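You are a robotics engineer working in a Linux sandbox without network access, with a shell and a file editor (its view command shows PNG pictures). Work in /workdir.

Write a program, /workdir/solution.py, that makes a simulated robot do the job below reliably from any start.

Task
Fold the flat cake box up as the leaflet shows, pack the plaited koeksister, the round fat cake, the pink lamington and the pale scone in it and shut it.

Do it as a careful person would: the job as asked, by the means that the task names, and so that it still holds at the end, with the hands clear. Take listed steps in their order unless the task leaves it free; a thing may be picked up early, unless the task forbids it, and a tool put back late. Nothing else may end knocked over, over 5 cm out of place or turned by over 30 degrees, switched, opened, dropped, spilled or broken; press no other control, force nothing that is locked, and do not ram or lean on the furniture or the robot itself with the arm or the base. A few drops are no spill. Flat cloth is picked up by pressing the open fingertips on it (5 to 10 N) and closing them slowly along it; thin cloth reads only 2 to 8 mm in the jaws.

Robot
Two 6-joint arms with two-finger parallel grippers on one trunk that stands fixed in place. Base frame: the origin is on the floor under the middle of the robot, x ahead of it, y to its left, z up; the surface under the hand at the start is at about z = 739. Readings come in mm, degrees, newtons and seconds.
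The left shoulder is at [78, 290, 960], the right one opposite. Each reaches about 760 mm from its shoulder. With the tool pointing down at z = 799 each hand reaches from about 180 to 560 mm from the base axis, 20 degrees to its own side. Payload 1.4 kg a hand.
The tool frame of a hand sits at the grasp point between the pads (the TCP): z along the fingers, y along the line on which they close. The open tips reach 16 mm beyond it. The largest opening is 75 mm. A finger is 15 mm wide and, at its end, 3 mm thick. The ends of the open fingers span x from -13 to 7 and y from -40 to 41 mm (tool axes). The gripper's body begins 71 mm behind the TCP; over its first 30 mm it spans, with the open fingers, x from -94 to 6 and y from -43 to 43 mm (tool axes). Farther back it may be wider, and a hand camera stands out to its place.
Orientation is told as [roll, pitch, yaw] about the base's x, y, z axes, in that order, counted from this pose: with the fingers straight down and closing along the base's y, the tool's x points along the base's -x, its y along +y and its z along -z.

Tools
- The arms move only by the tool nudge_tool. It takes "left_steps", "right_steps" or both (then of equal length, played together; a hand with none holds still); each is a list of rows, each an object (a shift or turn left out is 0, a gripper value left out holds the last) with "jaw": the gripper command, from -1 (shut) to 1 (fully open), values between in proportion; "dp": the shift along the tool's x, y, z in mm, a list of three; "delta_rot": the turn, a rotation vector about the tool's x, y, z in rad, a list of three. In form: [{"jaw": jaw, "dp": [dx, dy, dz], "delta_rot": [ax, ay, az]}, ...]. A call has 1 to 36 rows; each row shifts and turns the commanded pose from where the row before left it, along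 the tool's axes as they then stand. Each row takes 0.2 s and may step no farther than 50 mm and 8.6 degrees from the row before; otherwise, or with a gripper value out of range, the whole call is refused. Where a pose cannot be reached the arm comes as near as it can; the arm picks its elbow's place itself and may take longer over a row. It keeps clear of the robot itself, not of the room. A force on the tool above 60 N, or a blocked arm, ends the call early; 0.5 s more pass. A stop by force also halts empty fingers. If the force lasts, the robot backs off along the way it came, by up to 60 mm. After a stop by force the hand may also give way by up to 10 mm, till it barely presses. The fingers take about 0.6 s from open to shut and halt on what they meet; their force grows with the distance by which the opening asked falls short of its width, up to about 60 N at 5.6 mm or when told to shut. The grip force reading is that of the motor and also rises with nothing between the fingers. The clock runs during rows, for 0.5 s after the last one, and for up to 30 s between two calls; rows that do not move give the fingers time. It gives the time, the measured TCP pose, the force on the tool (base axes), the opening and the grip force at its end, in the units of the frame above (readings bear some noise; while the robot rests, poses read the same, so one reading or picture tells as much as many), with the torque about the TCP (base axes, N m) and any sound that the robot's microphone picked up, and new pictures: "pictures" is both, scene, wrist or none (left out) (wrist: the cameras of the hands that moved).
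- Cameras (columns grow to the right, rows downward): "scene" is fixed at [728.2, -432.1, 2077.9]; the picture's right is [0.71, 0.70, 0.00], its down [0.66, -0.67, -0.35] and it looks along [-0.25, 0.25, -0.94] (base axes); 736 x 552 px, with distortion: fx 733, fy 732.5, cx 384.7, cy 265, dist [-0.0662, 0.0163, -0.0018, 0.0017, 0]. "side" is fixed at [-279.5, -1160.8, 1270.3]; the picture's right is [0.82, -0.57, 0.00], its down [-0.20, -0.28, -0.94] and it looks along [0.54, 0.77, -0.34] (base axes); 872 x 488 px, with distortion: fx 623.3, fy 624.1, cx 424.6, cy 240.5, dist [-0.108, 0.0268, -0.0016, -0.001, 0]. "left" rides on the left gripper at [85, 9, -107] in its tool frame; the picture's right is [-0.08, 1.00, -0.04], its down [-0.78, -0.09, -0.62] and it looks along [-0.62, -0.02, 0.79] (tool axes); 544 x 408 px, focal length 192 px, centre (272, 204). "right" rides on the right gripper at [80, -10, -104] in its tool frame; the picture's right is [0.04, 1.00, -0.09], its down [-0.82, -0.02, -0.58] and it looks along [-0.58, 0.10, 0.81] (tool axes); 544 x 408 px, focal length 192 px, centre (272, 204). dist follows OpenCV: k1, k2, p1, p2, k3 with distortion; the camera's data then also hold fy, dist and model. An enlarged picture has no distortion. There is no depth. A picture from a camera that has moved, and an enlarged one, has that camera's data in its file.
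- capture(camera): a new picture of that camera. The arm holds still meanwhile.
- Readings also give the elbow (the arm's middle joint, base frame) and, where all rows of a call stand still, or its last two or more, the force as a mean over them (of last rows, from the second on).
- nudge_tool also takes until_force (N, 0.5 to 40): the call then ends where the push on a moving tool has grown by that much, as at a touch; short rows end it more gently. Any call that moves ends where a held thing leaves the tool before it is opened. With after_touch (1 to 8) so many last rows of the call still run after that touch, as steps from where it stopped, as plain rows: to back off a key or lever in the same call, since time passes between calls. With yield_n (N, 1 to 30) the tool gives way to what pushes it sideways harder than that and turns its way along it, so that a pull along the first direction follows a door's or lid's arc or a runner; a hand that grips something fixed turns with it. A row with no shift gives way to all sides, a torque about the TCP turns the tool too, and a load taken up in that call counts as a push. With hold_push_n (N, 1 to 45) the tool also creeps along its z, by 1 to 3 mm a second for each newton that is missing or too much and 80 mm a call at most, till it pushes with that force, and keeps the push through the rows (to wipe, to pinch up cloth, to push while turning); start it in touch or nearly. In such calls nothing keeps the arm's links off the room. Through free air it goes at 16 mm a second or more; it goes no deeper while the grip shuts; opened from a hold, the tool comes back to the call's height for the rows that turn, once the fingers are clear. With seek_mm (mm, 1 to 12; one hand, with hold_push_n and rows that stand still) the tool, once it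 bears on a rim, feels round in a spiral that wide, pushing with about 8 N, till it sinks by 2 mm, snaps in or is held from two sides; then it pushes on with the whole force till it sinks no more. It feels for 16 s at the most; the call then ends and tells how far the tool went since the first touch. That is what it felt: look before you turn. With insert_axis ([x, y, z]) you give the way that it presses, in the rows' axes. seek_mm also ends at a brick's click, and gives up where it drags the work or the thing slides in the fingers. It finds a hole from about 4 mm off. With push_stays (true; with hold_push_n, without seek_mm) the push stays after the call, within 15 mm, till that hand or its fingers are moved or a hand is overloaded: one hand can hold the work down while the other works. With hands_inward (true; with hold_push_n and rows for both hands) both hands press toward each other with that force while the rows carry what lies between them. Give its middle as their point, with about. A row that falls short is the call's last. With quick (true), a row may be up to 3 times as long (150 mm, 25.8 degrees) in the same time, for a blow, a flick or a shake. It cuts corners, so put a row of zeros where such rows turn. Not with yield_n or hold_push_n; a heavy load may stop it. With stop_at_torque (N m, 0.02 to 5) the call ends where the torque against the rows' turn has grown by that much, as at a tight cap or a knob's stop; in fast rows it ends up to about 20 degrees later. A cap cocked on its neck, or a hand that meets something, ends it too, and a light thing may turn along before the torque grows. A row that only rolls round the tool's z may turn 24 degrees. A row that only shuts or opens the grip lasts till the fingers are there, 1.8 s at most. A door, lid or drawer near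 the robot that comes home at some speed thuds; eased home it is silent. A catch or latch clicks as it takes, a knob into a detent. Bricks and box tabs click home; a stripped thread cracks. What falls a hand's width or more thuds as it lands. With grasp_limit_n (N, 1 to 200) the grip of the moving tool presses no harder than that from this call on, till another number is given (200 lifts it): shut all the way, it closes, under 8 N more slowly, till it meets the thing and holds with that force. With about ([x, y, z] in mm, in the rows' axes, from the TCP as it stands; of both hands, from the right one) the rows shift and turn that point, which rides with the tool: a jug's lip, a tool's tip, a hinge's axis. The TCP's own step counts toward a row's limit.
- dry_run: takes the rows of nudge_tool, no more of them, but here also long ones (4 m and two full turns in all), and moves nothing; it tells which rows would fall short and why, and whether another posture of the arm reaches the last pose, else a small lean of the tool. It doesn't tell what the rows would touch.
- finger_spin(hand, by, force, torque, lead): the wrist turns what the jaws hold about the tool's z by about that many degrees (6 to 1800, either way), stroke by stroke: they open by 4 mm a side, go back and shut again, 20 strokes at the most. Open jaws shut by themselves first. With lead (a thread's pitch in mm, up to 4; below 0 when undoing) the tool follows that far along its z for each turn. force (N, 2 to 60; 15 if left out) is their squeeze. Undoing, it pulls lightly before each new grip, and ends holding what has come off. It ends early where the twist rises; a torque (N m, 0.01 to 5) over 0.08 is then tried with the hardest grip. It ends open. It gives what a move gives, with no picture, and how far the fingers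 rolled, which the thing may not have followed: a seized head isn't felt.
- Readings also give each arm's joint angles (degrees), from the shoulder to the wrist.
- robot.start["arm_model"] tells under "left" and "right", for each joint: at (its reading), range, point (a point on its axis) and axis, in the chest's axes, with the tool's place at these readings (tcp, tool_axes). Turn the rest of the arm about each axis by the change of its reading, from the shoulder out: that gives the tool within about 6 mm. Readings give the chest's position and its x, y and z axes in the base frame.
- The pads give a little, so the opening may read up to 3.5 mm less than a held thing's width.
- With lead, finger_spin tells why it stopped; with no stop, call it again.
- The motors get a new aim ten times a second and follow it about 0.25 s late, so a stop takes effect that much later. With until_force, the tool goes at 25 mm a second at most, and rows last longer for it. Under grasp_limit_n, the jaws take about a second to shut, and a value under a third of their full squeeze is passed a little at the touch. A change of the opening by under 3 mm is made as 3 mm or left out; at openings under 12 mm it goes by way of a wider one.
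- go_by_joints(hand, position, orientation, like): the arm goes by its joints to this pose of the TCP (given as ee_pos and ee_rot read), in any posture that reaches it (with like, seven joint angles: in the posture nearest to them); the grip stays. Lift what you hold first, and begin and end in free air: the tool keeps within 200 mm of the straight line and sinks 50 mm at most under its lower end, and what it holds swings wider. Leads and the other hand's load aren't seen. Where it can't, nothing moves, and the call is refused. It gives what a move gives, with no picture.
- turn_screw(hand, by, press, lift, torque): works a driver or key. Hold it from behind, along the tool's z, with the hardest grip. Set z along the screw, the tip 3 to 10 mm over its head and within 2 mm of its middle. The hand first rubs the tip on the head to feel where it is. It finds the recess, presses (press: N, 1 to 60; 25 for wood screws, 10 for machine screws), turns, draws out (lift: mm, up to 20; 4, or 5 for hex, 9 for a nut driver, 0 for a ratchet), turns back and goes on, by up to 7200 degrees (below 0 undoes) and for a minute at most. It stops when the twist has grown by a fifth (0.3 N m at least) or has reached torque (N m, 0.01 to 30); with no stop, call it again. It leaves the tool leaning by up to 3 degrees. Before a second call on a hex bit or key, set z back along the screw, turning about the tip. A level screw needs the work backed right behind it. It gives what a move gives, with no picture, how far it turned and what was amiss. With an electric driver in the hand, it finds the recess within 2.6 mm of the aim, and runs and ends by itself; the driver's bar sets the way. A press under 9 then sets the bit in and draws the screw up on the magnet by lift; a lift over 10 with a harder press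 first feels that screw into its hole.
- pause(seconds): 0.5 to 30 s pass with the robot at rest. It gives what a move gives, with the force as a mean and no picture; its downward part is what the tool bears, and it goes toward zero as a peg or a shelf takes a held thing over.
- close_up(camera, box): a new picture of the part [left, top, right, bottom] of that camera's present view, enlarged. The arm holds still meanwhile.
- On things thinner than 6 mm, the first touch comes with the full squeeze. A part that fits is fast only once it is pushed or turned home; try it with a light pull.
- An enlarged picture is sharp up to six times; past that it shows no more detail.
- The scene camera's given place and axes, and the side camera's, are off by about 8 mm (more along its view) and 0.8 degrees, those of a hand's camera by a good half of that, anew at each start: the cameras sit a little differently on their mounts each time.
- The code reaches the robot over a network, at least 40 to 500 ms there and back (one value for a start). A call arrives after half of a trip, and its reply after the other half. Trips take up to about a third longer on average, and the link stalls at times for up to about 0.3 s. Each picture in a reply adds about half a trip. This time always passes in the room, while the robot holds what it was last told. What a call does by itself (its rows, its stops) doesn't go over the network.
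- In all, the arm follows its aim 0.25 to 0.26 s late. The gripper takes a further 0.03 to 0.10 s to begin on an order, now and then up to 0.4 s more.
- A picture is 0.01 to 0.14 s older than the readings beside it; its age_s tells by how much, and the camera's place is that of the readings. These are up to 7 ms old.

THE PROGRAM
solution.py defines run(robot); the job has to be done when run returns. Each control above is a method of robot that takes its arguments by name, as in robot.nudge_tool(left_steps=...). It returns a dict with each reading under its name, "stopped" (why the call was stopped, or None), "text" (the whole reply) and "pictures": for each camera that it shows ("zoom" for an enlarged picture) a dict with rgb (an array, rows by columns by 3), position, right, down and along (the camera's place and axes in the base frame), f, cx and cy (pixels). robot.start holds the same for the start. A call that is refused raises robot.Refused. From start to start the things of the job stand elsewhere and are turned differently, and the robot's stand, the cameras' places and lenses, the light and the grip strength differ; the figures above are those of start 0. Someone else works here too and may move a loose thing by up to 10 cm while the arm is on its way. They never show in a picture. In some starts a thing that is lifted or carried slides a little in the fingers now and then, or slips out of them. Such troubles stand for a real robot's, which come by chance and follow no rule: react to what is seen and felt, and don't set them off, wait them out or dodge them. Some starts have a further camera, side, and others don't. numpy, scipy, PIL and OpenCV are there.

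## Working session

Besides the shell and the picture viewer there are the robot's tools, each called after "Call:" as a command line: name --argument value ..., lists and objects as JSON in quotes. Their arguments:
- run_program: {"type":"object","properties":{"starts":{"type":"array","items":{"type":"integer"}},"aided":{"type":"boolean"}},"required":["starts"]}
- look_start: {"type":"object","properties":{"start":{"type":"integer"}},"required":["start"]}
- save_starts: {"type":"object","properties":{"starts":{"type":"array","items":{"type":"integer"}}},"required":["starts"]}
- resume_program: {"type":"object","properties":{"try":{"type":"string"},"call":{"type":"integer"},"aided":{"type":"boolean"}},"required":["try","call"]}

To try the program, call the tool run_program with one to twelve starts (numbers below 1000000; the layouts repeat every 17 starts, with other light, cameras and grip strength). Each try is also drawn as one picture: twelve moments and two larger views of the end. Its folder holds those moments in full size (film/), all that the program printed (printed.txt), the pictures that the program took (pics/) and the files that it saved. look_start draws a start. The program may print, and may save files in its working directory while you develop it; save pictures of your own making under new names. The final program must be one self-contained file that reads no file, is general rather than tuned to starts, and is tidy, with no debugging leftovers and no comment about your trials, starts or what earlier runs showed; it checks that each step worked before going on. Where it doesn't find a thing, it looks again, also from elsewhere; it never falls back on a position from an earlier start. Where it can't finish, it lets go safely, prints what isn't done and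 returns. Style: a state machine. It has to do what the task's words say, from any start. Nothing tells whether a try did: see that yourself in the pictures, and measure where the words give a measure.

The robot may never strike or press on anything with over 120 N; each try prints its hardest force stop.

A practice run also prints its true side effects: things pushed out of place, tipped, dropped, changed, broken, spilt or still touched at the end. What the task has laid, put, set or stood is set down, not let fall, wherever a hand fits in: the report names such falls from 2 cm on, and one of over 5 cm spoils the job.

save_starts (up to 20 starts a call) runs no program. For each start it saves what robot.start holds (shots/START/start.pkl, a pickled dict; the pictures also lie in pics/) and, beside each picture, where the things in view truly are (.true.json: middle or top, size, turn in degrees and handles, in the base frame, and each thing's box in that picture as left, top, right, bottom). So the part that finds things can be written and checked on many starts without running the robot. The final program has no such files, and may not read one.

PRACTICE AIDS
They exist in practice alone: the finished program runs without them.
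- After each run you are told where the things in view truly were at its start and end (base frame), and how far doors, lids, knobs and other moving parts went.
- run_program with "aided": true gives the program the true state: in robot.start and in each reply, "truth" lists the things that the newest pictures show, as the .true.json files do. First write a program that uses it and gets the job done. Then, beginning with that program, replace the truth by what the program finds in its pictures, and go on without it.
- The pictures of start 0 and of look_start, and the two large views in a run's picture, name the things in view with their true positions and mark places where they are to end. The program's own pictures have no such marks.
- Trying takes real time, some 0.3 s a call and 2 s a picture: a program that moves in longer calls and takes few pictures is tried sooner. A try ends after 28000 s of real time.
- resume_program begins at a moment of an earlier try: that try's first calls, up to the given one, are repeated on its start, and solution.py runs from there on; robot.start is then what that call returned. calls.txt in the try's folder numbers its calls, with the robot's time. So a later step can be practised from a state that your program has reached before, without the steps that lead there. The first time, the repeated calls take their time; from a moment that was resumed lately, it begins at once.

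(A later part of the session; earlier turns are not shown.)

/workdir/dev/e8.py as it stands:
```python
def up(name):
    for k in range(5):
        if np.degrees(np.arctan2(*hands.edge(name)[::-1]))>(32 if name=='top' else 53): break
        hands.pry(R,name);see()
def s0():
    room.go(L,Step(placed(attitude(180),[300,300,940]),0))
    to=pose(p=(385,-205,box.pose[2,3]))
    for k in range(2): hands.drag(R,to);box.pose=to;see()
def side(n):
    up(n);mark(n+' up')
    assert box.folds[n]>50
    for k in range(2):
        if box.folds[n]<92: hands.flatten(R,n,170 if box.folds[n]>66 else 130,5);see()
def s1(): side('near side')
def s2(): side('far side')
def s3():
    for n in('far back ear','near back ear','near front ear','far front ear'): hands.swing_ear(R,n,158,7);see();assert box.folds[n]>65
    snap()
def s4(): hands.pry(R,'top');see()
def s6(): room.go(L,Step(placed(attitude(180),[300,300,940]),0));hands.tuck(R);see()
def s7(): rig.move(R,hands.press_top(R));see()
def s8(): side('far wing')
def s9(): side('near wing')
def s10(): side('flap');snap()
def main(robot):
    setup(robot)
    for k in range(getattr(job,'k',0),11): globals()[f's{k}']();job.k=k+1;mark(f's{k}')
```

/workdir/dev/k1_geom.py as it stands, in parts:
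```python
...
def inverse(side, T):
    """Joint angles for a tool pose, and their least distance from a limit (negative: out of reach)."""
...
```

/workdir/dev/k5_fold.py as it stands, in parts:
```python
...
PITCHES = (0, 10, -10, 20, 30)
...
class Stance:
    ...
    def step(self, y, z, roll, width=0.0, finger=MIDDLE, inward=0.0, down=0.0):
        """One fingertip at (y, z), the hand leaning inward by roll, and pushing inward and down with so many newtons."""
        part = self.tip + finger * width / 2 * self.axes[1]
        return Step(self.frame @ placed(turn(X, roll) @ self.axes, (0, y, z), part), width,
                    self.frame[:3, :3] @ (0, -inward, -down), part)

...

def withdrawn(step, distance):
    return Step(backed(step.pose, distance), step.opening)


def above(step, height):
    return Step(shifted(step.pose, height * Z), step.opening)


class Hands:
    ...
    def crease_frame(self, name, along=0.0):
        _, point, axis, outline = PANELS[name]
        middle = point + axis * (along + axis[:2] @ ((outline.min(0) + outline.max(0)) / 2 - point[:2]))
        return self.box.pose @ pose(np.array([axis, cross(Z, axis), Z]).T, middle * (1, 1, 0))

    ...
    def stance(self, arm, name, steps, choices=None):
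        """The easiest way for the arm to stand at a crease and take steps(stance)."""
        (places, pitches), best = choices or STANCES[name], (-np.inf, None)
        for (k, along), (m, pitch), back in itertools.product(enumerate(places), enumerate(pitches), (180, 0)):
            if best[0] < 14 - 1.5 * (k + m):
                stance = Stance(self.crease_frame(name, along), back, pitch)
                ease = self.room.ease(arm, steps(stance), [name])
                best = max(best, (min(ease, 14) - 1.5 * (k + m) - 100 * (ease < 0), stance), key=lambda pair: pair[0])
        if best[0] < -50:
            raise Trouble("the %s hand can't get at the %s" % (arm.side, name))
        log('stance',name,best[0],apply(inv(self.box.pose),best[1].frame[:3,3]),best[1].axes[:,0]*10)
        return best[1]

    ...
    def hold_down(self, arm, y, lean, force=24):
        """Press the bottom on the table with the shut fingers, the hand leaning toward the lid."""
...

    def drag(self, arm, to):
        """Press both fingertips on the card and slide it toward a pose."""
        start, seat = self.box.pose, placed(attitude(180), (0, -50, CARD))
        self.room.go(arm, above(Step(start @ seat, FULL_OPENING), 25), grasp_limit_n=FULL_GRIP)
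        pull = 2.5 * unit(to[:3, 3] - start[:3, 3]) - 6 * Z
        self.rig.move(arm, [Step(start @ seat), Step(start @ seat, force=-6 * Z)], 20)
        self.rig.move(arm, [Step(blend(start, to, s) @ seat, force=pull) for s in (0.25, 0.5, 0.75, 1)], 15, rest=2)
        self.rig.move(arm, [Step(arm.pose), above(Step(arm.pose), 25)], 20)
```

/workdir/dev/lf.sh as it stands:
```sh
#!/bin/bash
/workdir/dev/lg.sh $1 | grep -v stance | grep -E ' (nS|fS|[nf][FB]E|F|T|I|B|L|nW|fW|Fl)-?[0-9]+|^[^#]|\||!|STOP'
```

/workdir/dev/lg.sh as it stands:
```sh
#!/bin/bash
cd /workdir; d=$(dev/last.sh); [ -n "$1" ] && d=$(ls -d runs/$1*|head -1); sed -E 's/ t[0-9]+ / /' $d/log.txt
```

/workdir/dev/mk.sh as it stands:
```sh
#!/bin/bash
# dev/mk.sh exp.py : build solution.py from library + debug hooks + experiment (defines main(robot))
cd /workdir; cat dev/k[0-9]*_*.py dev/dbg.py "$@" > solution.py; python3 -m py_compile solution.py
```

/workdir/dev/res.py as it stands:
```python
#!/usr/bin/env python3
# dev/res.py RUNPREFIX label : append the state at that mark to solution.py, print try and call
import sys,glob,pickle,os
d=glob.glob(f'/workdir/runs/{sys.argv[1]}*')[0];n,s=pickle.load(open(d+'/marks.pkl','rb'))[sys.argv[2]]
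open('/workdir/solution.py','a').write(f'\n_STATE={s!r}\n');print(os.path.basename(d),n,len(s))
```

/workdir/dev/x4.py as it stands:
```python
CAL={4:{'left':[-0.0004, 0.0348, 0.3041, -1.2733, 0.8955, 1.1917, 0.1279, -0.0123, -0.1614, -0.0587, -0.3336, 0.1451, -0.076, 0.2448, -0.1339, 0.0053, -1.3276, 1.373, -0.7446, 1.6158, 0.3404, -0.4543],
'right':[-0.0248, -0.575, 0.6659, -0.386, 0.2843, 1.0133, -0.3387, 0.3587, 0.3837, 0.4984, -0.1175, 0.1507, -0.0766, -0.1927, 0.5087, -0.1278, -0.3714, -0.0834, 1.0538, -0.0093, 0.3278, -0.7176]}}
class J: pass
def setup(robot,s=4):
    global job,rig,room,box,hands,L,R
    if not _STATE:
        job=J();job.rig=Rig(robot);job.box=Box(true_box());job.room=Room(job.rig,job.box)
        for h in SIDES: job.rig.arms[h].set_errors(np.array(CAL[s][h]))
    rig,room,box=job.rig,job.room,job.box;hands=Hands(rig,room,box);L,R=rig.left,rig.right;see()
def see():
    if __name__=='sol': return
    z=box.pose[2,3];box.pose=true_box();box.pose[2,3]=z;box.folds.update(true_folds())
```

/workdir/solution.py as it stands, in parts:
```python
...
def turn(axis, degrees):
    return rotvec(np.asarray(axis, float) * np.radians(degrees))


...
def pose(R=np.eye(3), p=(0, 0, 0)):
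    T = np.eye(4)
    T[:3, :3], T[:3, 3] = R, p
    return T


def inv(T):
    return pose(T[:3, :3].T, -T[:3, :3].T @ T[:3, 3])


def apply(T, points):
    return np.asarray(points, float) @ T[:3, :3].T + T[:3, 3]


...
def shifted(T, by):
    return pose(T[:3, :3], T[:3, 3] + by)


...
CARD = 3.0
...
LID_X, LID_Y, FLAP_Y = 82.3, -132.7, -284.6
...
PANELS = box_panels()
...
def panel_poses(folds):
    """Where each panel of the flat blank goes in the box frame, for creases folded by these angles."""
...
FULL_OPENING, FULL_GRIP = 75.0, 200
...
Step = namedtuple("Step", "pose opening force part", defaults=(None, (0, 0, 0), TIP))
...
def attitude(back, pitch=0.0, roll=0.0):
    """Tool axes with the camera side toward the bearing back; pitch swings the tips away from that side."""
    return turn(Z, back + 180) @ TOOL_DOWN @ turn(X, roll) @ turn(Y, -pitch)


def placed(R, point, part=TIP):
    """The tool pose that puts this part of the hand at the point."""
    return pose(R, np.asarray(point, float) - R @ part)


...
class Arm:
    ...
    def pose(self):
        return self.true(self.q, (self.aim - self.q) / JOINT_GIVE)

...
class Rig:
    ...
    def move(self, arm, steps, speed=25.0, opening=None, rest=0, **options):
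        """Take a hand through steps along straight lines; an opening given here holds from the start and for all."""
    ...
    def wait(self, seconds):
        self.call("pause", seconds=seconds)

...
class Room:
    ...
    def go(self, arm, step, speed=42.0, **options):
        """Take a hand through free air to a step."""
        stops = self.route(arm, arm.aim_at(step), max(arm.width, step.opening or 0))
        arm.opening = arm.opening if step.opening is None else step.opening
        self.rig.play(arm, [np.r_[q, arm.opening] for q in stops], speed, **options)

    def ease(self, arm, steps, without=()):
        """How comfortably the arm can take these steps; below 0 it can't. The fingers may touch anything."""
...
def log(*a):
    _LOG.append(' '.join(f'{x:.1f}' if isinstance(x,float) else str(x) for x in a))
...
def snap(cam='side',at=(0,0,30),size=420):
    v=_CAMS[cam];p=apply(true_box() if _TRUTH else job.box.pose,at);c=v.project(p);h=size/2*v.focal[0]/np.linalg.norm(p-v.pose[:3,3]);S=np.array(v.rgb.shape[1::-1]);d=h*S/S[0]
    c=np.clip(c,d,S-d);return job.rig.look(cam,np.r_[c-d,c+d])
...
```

Call:
resume_program --try "036_start4" --call 156 --aided true

```text
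start 4: the program ran to its end; ended at 571 s after 65 calls; force stops 0; side effects: none; picture: runs/037_start4/film.png
truly, at the start (base frame, mm): flat cake box middle [428.0, -132.0, 735.0], turned -179.0 degrees; plaited koeksister middle [394.0, 350.0, 748.0], turned -134.0 degrees; flat cake box inside top [428.0, -134.0, 737.0], turned -179.0 degrees; round fat cake middle [446.0, 316.0, 752.0], turned 173.0 degrees; pink lamington middle [529.0, 281.0, 751.0], turned 37.0 degrees; pale scone middle [607.0, 281.0, 752.0], turned 91.0 degrees; flat cake box right front ear middle [314.0, -28.0, 735.0], turned to -0.0 degrees (shut 90.0, open 0.0); flat cake box right side middle [316.0, -135.0, 735.0], turned to 0.0 degrees (shut 90.0, open 0.0); flat cake box front wall middle [425.0, -25.0, 735.0], turned to -0.0 degrees (shut 90.0, open 0.0); flat cake box wall top middle [425.0, 4.0, 735.0], turned to -0.0 degrees (shut 90.0, open 0.0); flat cake box inner wall middle [424.0, 32.0, 735.0], turned to -0.0 degrees (shut 90.0, open 0.0); flat cake box right back ear middle [319.0, -242.0, 735.0], turned to 0.0 degrees (shut 90.0, open 0.0); flat cake box back wall middle [431.0, -239.0, 735.0], turned to -0.0 degrees (shut 90.0, open 0.0); flat cake box left front ear middle [537.0, -22.0, 735.0], turned to -0.0 degrees (shut 90.0, open 0.0); flat cake box left side middle [540.0, -129.0, 735.0], turned to 0.0 degrees (shut 90.0, open 0.0); enamel cake tray middle [509.0, 306.0, 740.0], turned -106.0 degrees
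truly, at the end (base frame, mm): flat cake box middle [407.0, -211.0, 735.0], turned -168.0 degrees; plaited koeksister middle [394.0, 350.0, 748.0], turned -134.0 degrees; flat cake box inside top [407.0, -213.0, 737.0], turned -168.0 degrees; round fat cake middle [446.0, 316.0, 752.0], turned 173.0 degrees; pink lamington middle [529.0, 281.0, 751.0], turned 37.0 degrees; pale scone middle [607.0, 281.0, 752.0], turned 91.0 degrees; flat cake box lid flap middle [468.0, -487.0, 756.0], turned to 98.3 degrees (shut 90.0, open 0.0); flat cake box lid middle [452.0, -416.0, 735.0], turned to 0.0 degrees (shut 90.0, open 0.0); flat cake box right lid wing middle [374.0, -436.0, 755.0], turned to 94.3 degrees (shut 90.0, open 0.0); flat cake box left lid wing middle [535.0, -401.0, 755.0], turned to 82.7 degrees (shut 90.0, open 0.0); flat cake box back wall middle [430.0, -316.0, 735.0], turned to -0.0 degrees (shut 90.0, open 0.0); flat cake box left back ear middle [480.0, -275.0, 761.0], turned to 91.0 degrees (shut 90.0, open 0.0); flat cake box right back ear middle [367.0, -300.0, 760.0], turned to 90.6 degrees (shut 90.0, open 0.0); flat cake box left side middle [491.0, -193.0, 761.0], turned to 89.6 degrees (shut 90.0, open 0.0); flat cake box right side middle [323.0, -230.0, 761.0], turned to 91.1 degrees (shut 90.0, open 0.0); enamel cake tray middle [509.0, 306.0, 740.0], turned -106.0 degrees
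truly, parts that move: flat cake box right front ear turns from 90 (shut) to 0 (open) degrees: -0 at the start, -0 to 90.1 on the way, 89.6 at the end; flat cake box right side turns from 90 (shut) to 0 (open) degrees: 0 at the start, 0 to 91.1 on the way, 91.1 at the end; flat cake box front wall turns from 90 (shut) to 0 (open) degrees: -0 at the start, -0 to 90.6 on the way, 89.5 at the end; flat cake box wall top turns from 90 (shut) to 0 (open) degrees: -0 at the start, -0 to 88.2 on the way, 87 at the end; flat cake box inner wall turns from 90 (shut) to 0 (open) degrees: -0 at the start, -0 to 134.8 on the way, 92.2 at the end; flat cake box right back ear turns from 90 (shut) to 0 (open) degrees: 0 at the start, 0 to 90.7 on the way, 90.6 at the end; flat cake box back wall turns from 90 (shut) to 0 (open) degrees: -0 at the start, -2.1 to 0.7 on the way, -0 at the end; flat cake box left front ear turns from 90 (shut) to 0 (open) degrees: -0 at the start, -0 to 90 on the way, 89.6 at the end
```

```bash
cd /workdir && dev/lf.sh
```

```text
#157 r[2 75 77] F[7 2 0] w60 |402,-216 y13 F90 T78 I101 nS91 fS90 nFE90 fFE90 nBE91 fBE91
#158 r[1 73 53] F[-1 -1 26] w60 F90 T88 I92
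#159 r[2 74 79] F[0 1 -2] w60 F90 T87
== s7 159 cpu 0.5
#162 r[98 -230 3] F[5 -2 20] w53 g11 |403,-216 y13
#163 r[90 -230 22] F[3 0 25] w48 g6 fW52
#165 r[109 -230 36] F[-14 7 1] w75 fW26
#168 r[88 -230 3] F[-2 -1 22] w65 g10 |404,-216 y13
#169 r[74 -228 19] F[1 -1 24] w48 g8 fW89
#171 r[92 -231 56] F[-6 2 -2] w74 fW49
#174 r[76 -232 3] F[4 -3 20] w66 g7 |405,-216 y14
#175 r[55 -230 15] F[1 1 24] w37 fW117
#176 fW167
#177 r[82 -233 67] F[6 -4 0] w75 fW92
== far wing up 177 cpu 0.8
== s8 177 cpu 0.8
#180 r[-97 -224 2] F[-2 1 26] w59 g13 |404,-216 y14
#181 r[-91 -221 23] F[-8 3 24] w52 g9 nW57
#183 r[-106 -227 36] F[5 -4 -2] w75 nW29
#185 r[-86 -232 1] F[3 -1 24] w74 |404,-216 y13
#187 r[-72 -232 24] F[7 -3 21] w49 g8 nW92
#189 r[-90 -233 58] F[4 -5 -2] w75 nW50
#192 r[-75 -230 2] F[-2 2 25] w67 g8 |403,-216 y13
#193 r[-59 -230 18] F[-4 2 21] w34 nW124
#194 nW170
#195 r[-80 -230 69] F[8 -5 -2] w74 nW94
== near wing up 195 cpu 1.0
== s9 195 cpu 1.0
#198 r[-1 -302 2] F[-7 7 21] w51 g10 |404,-218 y13
#199 r[0 -297 20] F[-3 -6 24] w44 g6 |405,-216 y13 Fl46 fW91
#200 |406,-211 y13 Fl41
#201 r[4 -327 36] F[-11 8 0] w75 |406,-211 y12 Fl19 fW89
#204 r[-1 -295 2] F[-2 2 21] w68 g6 |407,-212 y12
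#205 r[0 -286 21] F[-1 -3 26] w49 g6 |406,-209 y12 Fl72 fW88
#207 r[1 -305 49] F[-11 7 0] w75 Fl38 fW87
#210 r[2 -287 2] F[-2 2 22] w68 g6 |406,-211 y12
#211 r[2 -268 17] F[2 0 21] w34 Fl114
#212 Fl157
#213 r[3 -296 61] F[-11 8 1] w75 Fl88 fW83
== flap up 213 cpu 1.3
#216 r[0 -263 21] F[1 -5 26] w51 |407,-211 y12 Fl104
#217 r[0 -254 14] F[-1 -3 28] w30 Fl138
#218 r[1 -248 10] F[-3 -4 27] w13 Fl166
#220 r[-1 -282 68] F[0 1 -2] w75 Fl98
== s10 221 cpu 1.4
== end 221 cpu 1.4
```

```bash
cd /workdir && python3 - <<'E'
s=open('dev/k5_fold.py').read()
b=s.index('    def drag(')
s=s[:b]+'''    def hold_front(self, arm):
        """Hold the box by its doubled wall."""
        def steps(stance):
            return [stance.step(-3.4, 85, 0, 36), stance.step(-3.4, 36, 0, 36), stance.step(-3.4, 36, 0, 36, down=6)]

        stance = self.stance(arm, "front", steps, ((-35,), (25, 35, 45)))
        self.room.go(arm, steps(stance)[0], grasp_limit_n=FULL_GRIP)
        self.rig.move(arm, steps(stance)[1:2], 15)
        self.rig.move(arm, [], opening=0, rest=4, grasp_limit_n=30)
        self.rig.move(arm, steps(stance)[2:], opening=0)
        return steps(stance)[1::-1]

    def raise_lid(self, arm, angle=112):
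        """Take a wing by its faces, and swing the back wall up and the lid a little beyond."""
        def hand(wing, lean, swing):
            frame = self.box.pose @ panel_poses({"back": min(swing, 90), "lid": max(swing - 90, 0)})["lid"]
            tilt = turn(PANELS[wing][2], self.box.folds[wing] - 90)
            return Step(frame @ pose(tilt, PANELS[wing][1]) @ placed(attitude(270, lean), (0, -243, 26)), 30)

        choices = [(wing, lean) for wing in ("far wing", "near wing") for lean in (55, 48, 40)]
        eases = [self.room.ease(arm, [hand(*choice, swing) for swing in (0, 60, angle)], ["lid", "flap", "far wing", "near wing"]) for choice in choices]
        log('raise',np.round(eases))
        wing, lean = choices[np.argmax(eases)]
        self.room.go(arm, above(hand(wing, lean, 0), 35), grasp_limit_n=FULL_GRIP)
        self.rig.move(arm, [hand(wing, lean, 0)], 15)
        self.rig.move(arm, [], opening=0, rest=4, grasp_limit_n=40)
        for part in np.array_split(np.linspace(0, angle, 16), 4):
            self.rig.move(arm, [hand(wing, lean, swing) for swing in part], opening=0)
        self.rig.wait(4)
        snap()
        self.rig.move(arm, [hand(wing, lean, swing) for swing in np.linspace(angle, 80, 6)], opening=0)
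        self.rig.move(arm, [hand(wing, lean, 80)] * 3 + [withdrawn(hand(wing, lean, 80), 40)], opening=30, grasp_limit_n=FULL_GRIP)

    def shut_lid(self, arm, swings):
        def hand(stance, swing, off=0.0, down=0.0):
            back = np.interp(swing, (60, 112), (52, 90))
            frame = inv(self.crease_frame("back")) @ self.box.pose @ panel_poses({"back": back, "lid": swing - back})["lid"]
            _, y, z = apply(frame, (0, LID_Y - np.interp(swing, (100, 130, 150, 165), (110, 117, 117, 108)), -off - 2))
            return stance.step(y, z, np.interp(swing, (60, 130), (-50, 0)), down=down)

        if swings[0] < 100:
            self.lid_stance = self.stance(arm, "back", lambda s: [hand(s, swings[0], 25), hand(s, 110)], ((0, 25, -25), PITCHES))
            self.room.go(arm, hand(self.lid_stance, swings[0], 25), grasp_limit_n=FULL_GRIP)
        for part in np.array_split(swings, 4):
            self.rig.move(arm, [hand(self.lid_stance, swing) for swing in part], 12)
        if swings[0] > 100:
            snap()
            for down in (5, 12):
                self.rig.move(arm, [hand(self.lid_stance, 180, down=down)], 8, rest=2)
            self.rig.wait(5)
            self.rig.move(arm, [hand(self.lid_stance, 180, 10)], 8)
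            self.rig.move(arm, [hand(self.lid_stance, 180, 40)], 8)
            self.rig.move(arm, [hand(self.lid_stance, 180, 120)], 15)

'''+s[b:]
open('dev/k5_fold.py','w').write(s)
s=open('dev/e8.py').read()
s=s.replace("def main",'''def s11(): side('far wing');job.out=hands.hold_front(L);see()
def s12(): hands.raise_lid(R);see()
def s13():
    hands.shut_lid(R,np.linspace(box.folds['back']+box.folds['lid'],112,8));see()
    rig.move(L,job.out[:1]*3+job.out[1:]+[Step(shifted(job.out[1].pose,(0,100,20)))],opening=36,grasp_limit_n=FULL_GRIP)
    hands.shut_lid(R,np.linspace(118,180,12));see();snap()
def main''').replace("0),11)","0),14)")
open('dev/e8.py','w').write(s)
E
dev/mk.sh dev/x4.py dev/e8.py; python3 dev/res.py 037 s10; sed -i 's/^def s11(): side(.far wing.);/def s11(): __name__=="sol" or side("far wing");/' solution.py; python3 dev/fake.py; tail -32 /tmp/fake/log.txt | cut -c1-120
```

```text
037_start4 221 6628
arm, arm.aim_at(step), max(arm.width, step.opening or 0))
                            ~~~~~~~~~~^^^^^^
  File "/workdir/solution.py", line 545, in aim_at
    raise Trouble("the %s arm can't reach %s" % (self.side, step.pose[:3, 3].round()))
sol.Trouble: the right arm can't reach [ 382. -475.  808.]

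stance front 13.1 [-35.   81.5   0. ] [-9.1  0.  -4.2]
#222 t3 l[-30 79 85] F[-1 0 0] w36 |407,-211 y12 F90 T87 I92 Fl98 nS91 fS90 nFE90 fFE90 nBE91 fBE91 nW94 fW83
#223 t5 l[-30 79 34] F[-1 0 0] w36
#224 t7 l[-30 79 34] F[-1 0 0] w0
#225 t8 l[-41 97 6] F[-1 0 0] w0
== s11 225 cpu 0.6
raise [-230. -209. -185. -137. -132. -128.]
Traceback (most recent call last):
  File "/workdir/solution.py", line 1061, in run
    main(robot)
    ~~~~^^^^^^^
  File "/workdir/solution.py", line 1110, in main
    for k in range(getattr(job,'k',0),14): globals()[f's{k}']();job.k=k+1;mark(f's{k}')
                                           ~~~~~~~~~~~~~~~~~~^^
  File "/workdir/solution.py", line 1103, in s12
    def s12(): hands.raise_lid(R);see()
               ~~~~~~~~~~~~~~~^^^
  File "/workdir/solution.py", line 963, in raise_lid
    self.room.go(arm, above(hand(wing, lean, 0), 35), grasp_limit_n=FULL_GRIP)
    ~~~~~~~~~~~~^^^^^^^^^^^^^^^^^^^^^^^^^^^^^^^^^^^^^^^^^^^^^^^^^^^^^^^^^^^^^^
  File "/workdir/solution.py", line 692, in go
    stops = self.route(arm, arm.aim_at(step), max(arm.width, step.opening or 0))
                            ~~~~~~~~~~^^^^^^
  File "/workdir/solution.py", line 545, in aim_at
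    raise Trouble("the %s arm can't reach %s" % (self.side, step.pose[:3, 3].round()))
sol.Trouble: the right arm can't reach [ 382. -475.  808.]

== end 225 cpu 0.6
```

```bash
cd /workdir && cat > /tmp/a.py <<'E'
exec(open('/workdir/dev/off.py').read())
def rng(f):
    ok=[l for l in range(-100,101,5) if f(l)>5]
    return (min(ok),max(ok)) if ok else None
for by in(-200,-120):
  B=pose(p=(400,by,738))
  for side in('right','left'):
    for wx in(82,-82):
      for back in(270,90):
        out=[]
        for sw in(0,45,90,112):
            p=apply(B@panel_poses({"back": min(sw, 90), "lid": max(sw - 90, 0)})["lid"],(wx,-243,27))
            out.append(rng(lambda l:inverse(side,placed(turn(X,-l)@attitude(back),p))[1]))
        print(by,side,wx,back,out)
  for pitch in(0,25,45,60):
    out=[]
    for sw in(0,45,70,90,112):
        p=apply(B@panel_poses({"back": min(sw, 90), "lid": max(sw - 90, 0)})["lid"],(0,-282,20))
        out.append(rng(lambda l:inverse('right',placed(turn(X,-l)@attitude(180,pitch),p))[1]))
    print(by,'flap',pitch,out)
E
python3 /tmp/a.py
```

```text
-200 right 82 270 [(-20, 80), (-30, 70), (-55, 25), (-65, 20)]
-200 right 82 90 [(-30, 80), (-25, 65), (-55, 30), (-70, 25)]
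-200 right -82 270 [(0, 85), (-20, 80), (-50, 50), (-60, 45)]
-200 right -82 90 [(-50, 75), (-50, 55), (-70, 25), (-80, 15)]
-200 left 82 270 [None, None, None, None]
-200 left 82 90 [None, None, (70, 100), (60, 100)]
-200 left -82 270 [None, None, None, None]
-200 left -82 90 [None, (65, 100), (40, 100), (30, 95)]
-200 flap 0 [(-35, 80), (-25, 75), (-30, 50), (-50, 25), (-70, 20)]
-200 flap 25 [(-60, 75), (-60, 85), (-75, 80), (-80, 70), (-85, 60)]
-200 flap 45 [(-75, 50), (-80, 75), (-85, 85), (-85, 85), (-80, 80)]
-200 flap 60 [(-75, 25), (-85, 65), (-80, 80), (-80, 85), (-70, 85)]
-120 right 82 270 [(-35, 70), (-50, 50), (-75, 5), (-80, 5)]
-120 right 82 90 [(-45, 60), (-50, 50), (-75, 15), (-80, 15)]
-120 right -82 270 [(-20, 85), (-40, 65), (-70, 35), (-80, 30)]
-120 right -82 90 [(-65, 55), (-70, 35), (-85, 5), (-80, -5)]
-120 left 82 270 [None, None, None, None]
-120 left 82 90 [None, (80, 100), (55, 100), (45, 95)]
-120 left -82 270 [None, None, None, None]
-120 left -82 90 [(60, 100), (45, 100), (25, 90), (15, 90)]
-120 flap 0 [(-50, 80), (-45, 60), (-55, 25), (-75, 10), (-80, 5)]
-120 flap 25 [(-70, 80), (-75, 80), (-80, 70), (-85, 55), (-85, 45)]
-120 flap 45 [(-80, 55), (-85, 80), (-85, 80), (-80, 80), (-80, 70)]
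-120 flap 60 [(-75, 15), (-75, 70), (-75, 85), (-75, 85), (-70, 75)]
```

```bash
cd /workdir && python3 - <<'E'
s=open('dev/k5_fold.py').read()
a=s.index('    def raise_lid(');b=s.index('    def shut_lid(')
s=s[:a]+'''    def raise_lid(self, arm, angle=72):
        """Take the flap by its faces, and swing the lid and the back wall up."""
        def hand(stance, swing):
            frame = inv(self.crease_frame("back")) @ self.box.pose @ panel_poses({"back": swing, "flap": self.box.folds["flap"]})["flap"]
            _, y, z = apply(frame, (0, FLAP_Y - 20, CARD / 2))
            return stance.step(y, z, swing + self.box.folds["flap"] - 90, 34)

        stance = self.stance(arm, "back", lambda s: [hand(s, swing) for swing in (0, angle / 2, angle)], ((0, 20, -20), (30, 38, 22, 45)))
        self.room.go(arm, above(hand(stance, 0), 40), grasp_limit_n=FULL_GRIP)
        self.rig.move(arm, [hand(stance, 0)], 15)
        self.rig.move(arm, [], opening=0, rest=4, grasp_limit_n=30)
        for part in np.array_split(np.linspace(0, angle, 12), 3):
            self.rig.move(arm, [hand(stance, swing) for swing in part], opening=0)
        self.rig.wait(4)
        snap()
        last = 0.58 * angle
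        self.rig.move(arm, [hand(stance, swing) for swing in np.linspace(angle, last, 6)], opening=0)
        self.rig.move(arm, [hand(stance, last)] * 3 + [withdrawn(hand(stance, last), 45)], opening=34, grasp_limit_n=FULL_GRIP)

'''+s[b:]
s=s.replace("((-35,), (25, 35, 45))","((50, 25, 0), (10, 20, 30, 40))").replace("back = np.interp(swing, (60, 112), (52, 90))","back = min(swing, np.interp(swing, (70, 105), (70, 90)))").replace("np.interp(swing, (60, 130), (-50, 0))","np.interp(swing, (40, 130), (-64, 0))")
s=s.replace("self.room.ease(arm, steps(stance), [name])",'''self.room.ease(arm, steps(stance), [n for n in PANELS if name in lineage(n)])''')
s=s.replace("def withdrawn(",'''def lineage(name):
    return [name, *lineage(PANELS[name][0])] if PANELS[name][0] else []


def withdrawn(''')
open('dev/k5_fold.py','w').write(s)
E
dev/mk.sh dev/x4.py dev/e8.py; python3 dev/res.py 037 s10; sed -i 's/^def s11(): side(.far wing.);/def s11(): __name__=="sol" or side("far wing");/;s/^def s12(): hands.raise_lid(R);/&box.folds["back"]=41;/' solution.py; python3 dev/fake.py; tail -32 /tmp/fake/log.txt | cut -c1-120
```

```text
037_start4 221 6628
ce = self.stance(arm, "back", lambda s: [hand(s, swing) for swing in (0, angle / 2, angle)], ((0, 20, -20), (30, 38, 22, 45)))
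  File "/workdir/solution.py", line 783, in stance
    raise Trouble("the %s hand can't get at the %s" % (arm.side, name))
sol.Trouble: the right hand can't get at the back

stance front 9.5 [50.  81.5  0. ] [-7.7  0.  -6.4]
#222 t3 l[55 77 87] F[-1 0 0] w36 |407,-211 y12 F90 T87 I92 Fl98 nS91 fS90 nFE90 fFE90 nBE91 fBE91 nW94 fW83
#223 t5 l[54 79 35] F[-1 0 0] w36
#224 t7 l[54 79 35] F[-1 0 0] w0
#225 t8 l[37 99 0] F[-1 0 0] w0
== s11 225 cpu 0.5
Traceback (most recent call last):
  File "/workdir/solution.py", line 1063, in run
    main(robot)
    ~~~~^^^^^^^
  File "/workdir/solution.py", line 1112, in main
    for k in range(getattr(job,'k',0),14): globals()[f's{k}']();job.k=k+1;mark(f's{k}')
                                           ~~~~~~~~~~~~~~~~~~^^
  File "/workdir/solution.py", line 1105, in s12
    def s12(): hands.raise_lid(R);box.folds["back"]=41;see()
               ~~~~~~~~~~~~~~~^^^
  File "/workdir/solution.py", line 963, in raise_lid
    stance = self.stance(arm, "back", lambda s: [hand(s, swing) for swing in (0, angle / 2, angle)], ((0, 20, -20), (30,
  File "/workdir/solution.py", line 783, in stance
    raise Trouble("the %s hand can't get at the %s" % (arm.side, name))
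sol.Trouble: the right hand can't get at the back

== end 225 cpu 0.6
```

```bash
cd /workdir && python3 - <<'E'
s=open('dev/k5_fold.py').read()
s=s.replace("((50, 25, 0), (10, 20, 30, 40))","((0, -25), (20, 30, 40))")
open('dev/k5_fold.py','w').write(s)
s=open('dev/e8.py').read()
s=s.replace("job.out=hands.hold_front(L);see()","job.out=hands.hold_down(L,12,-40,15);see()").replace("hands.raise_lid(R);see()","hands.raise_lid(R);see();rig.move(L,job.out)").replace("def s13():\n","def s13():\n    job.out=hands.hold_front(L);see()\n")
open('dev/e8.py','w').write(s)
E
dev/mk.sh dev/x4.py dev/e8.py; python3 dev/res.py 037 s10; sed -i 's/^def s11(): side(.far wing.);/def s11(): __name__=="sol" or side("far wing");/;s/^def s12(): hands.raise_lid(R);/&box.folds["back"]=41;/' solution.py; python3 dev/fake.py; tail -36 /tmp/fake/log.txt | cut -c1-120 | grep -v '^#'
```

```text
037_start4 221 6628
~~~~~~~~~~~^^^^^^^^^^^^^
  File "/workdir/solution.py", line 902, in hold_down
    stance = self.stance(arm, "bottom", steps)
  File "/workdir/solution.py", line 783, in stance
    raise Trouble("the %s hand can't get at the %s" % (arm.side, name))
sol.Trouble: the left hand can't get at the bottom

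Traceback (most recent call last):
  File "/workdir/solution.py", line 1063, in run
    main(robot)
    ~~~~^^^^^^^
  File "/workdir/solution.py", line 1113, in main
    for k in range(getattr(job,'k',0),14): globals()[f's{k}']();job.k=k+1;mark(f's{k}')
                                           ~~~~~~~~~~~~~~~~~~^^
  File "/workdir/solution.py", line 1104, in s11
    def s11(): __name__=="sol" or side("far wing");job.out=hands.hold_down(L,12,-40,15);see()
                                                           ~~~~~~~~~~~~~~~^^^^^^^^^^^^^
  File "/workdir/solution.py", line 902, in hold_down
    stance = self.stance(arm, "bottom", steps)
  File "/workdir/solution.py", line 783, in stance
    raise Trouble("the %s hand can't get at the %s" % (arm.side, name))
sol.Trouble: the left hand can't get at the bottom

== end 221 cpu 0.5
```

```bash
cd /workdir && ls -la . dev dev/old && wc -l dev/*.py
```

```text
.:
total 104
drwxr-xr-x  8 agent agent  4096 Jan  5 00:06 .
drwxr-xr-x 22 root  root   4096 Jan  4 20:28 ..
drwxr-xr-x  2 agent agent  4096 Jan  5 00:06 __pycache__
drwxr-xr-x  3 agent agent  4096 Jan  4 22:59 dev
drwxr-xr-x  2 agent agent  4096 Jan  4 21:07 pics
drwxr-xr-x 39 agent agent  4096 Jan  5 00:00 runs
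drwxr-xr-x 19 agent agent  4096 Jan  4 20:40 shots
-rw-r--r--  1 agent agent 63047 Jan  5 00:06 solution.py
drwxr-xr-x  3 agent agent  4096 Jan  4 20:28 start0

dev:
total 1352
drwxr-xr-x 3 agent agent    4096 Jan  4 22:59 .
drwxr-xr-x 8 agent agent    4096 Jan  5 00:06 ..
-rw-r--r-- 1 agent agent 1254265 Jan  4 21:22 cal.pkl
-rw-r--r-- 1 agent agent    4475 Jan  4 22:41 dbg.py
-rw-r--r-- 1 agent agent    1528 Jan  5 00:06 e8.py
-rw-r--r-- 1 agent agent    1988 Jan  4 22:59 fake.py
-rw-r--r-- 1 agent agent     721 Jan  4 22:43 feas.py
-rw-r--r-- 1 agent agent    6740 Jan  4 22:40 k1_geom.py
-rw-r--r-- 1 agent agent   12663 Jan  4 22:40 k2_vision.py
-rw-r--r-- 1 agent agent   12820 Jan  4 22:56 k3_motion.py
-rw-r--r-- 1 agent agent   17262 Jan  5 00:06 k5_fold.py
-rwxr-xr-x 1 agent agent      51 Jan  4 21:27 last.sh
-rwxr-xr-x 1 agent agent     125 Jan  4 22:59 lf.sh
-rwxr-xr-x 1 agent agent     122 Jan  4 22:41 lg.sh
-rwxr-xr-x 1 agent agent     212 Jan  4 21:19 mk.sh
-rw-r--r-- 1 agent agent     507 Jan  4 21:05 mont.py
-rw-r--r-- 1 agent agent    1414 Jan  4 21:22 off.py
drwxr-xr-x 2 agent agent    4096 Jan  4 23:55 old
-rwxr-xr-x 1 agent agent     345 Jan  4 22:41 res.py
-rw-r--r-- 1 agent agent     880 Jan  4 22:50 x4.py

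dev/old:
total 84
drwxr-xr-x 2 agent agent  4096 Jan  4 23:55 .
drwxr-xr-x 3 agent agent  4096 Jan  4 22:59 ..
-rw-r--r-- 1 agent agent   634 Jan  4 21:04 base.py
-rw-r--r-- 1 agent agent  1711 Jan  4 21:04 e1.py
-rw-r--r-- 1 agent agent  1393 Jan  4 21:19 e2.py
-rw-r--r-- 1 agent agent  1455 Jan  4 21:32 e3.py
-rw-r--r-- 1 agent agent  1705 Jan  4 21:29 e4.py
-rw-r--r-- 1 agent agent  1445 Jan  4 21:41 e5.py
-rw-r--r-- 1 agent agent   985 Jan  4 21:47 e6.py
-rw-r--r-- 1 agent agent   574 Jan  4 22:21 e7.py
-rw-r--r-- 1 agent agent   643 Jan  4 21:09 geo.py
-rw-r--r-- 1 agent agent 12024 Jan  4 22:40 k3_v1.py
-rw-r--r-- 1 agent agent 14385 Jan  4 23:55 k5_v2.py
-rw-r--r-- 1 agent agent  3203 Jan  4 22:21 p1.py
-rw-r--r-- 1 agent agent  1186 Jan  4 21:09 rect.py
-rw-r--r-- 1 agent agent  1104 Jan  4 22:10 t.py
   64 dev/dbg.py
   34 dev/e8.py
   30 dev/fake.py
   14 dev/feas.py
  192 dev/k1_geom.py
  255 dev/k2_vision.py
  263 dev/k3_motion.py
  293 dev/k5_fold.py
   11 dev/mont.py
   25 dev/off.py
    5 dev/res.py
   12 dev/x4.py
 1198 total
```

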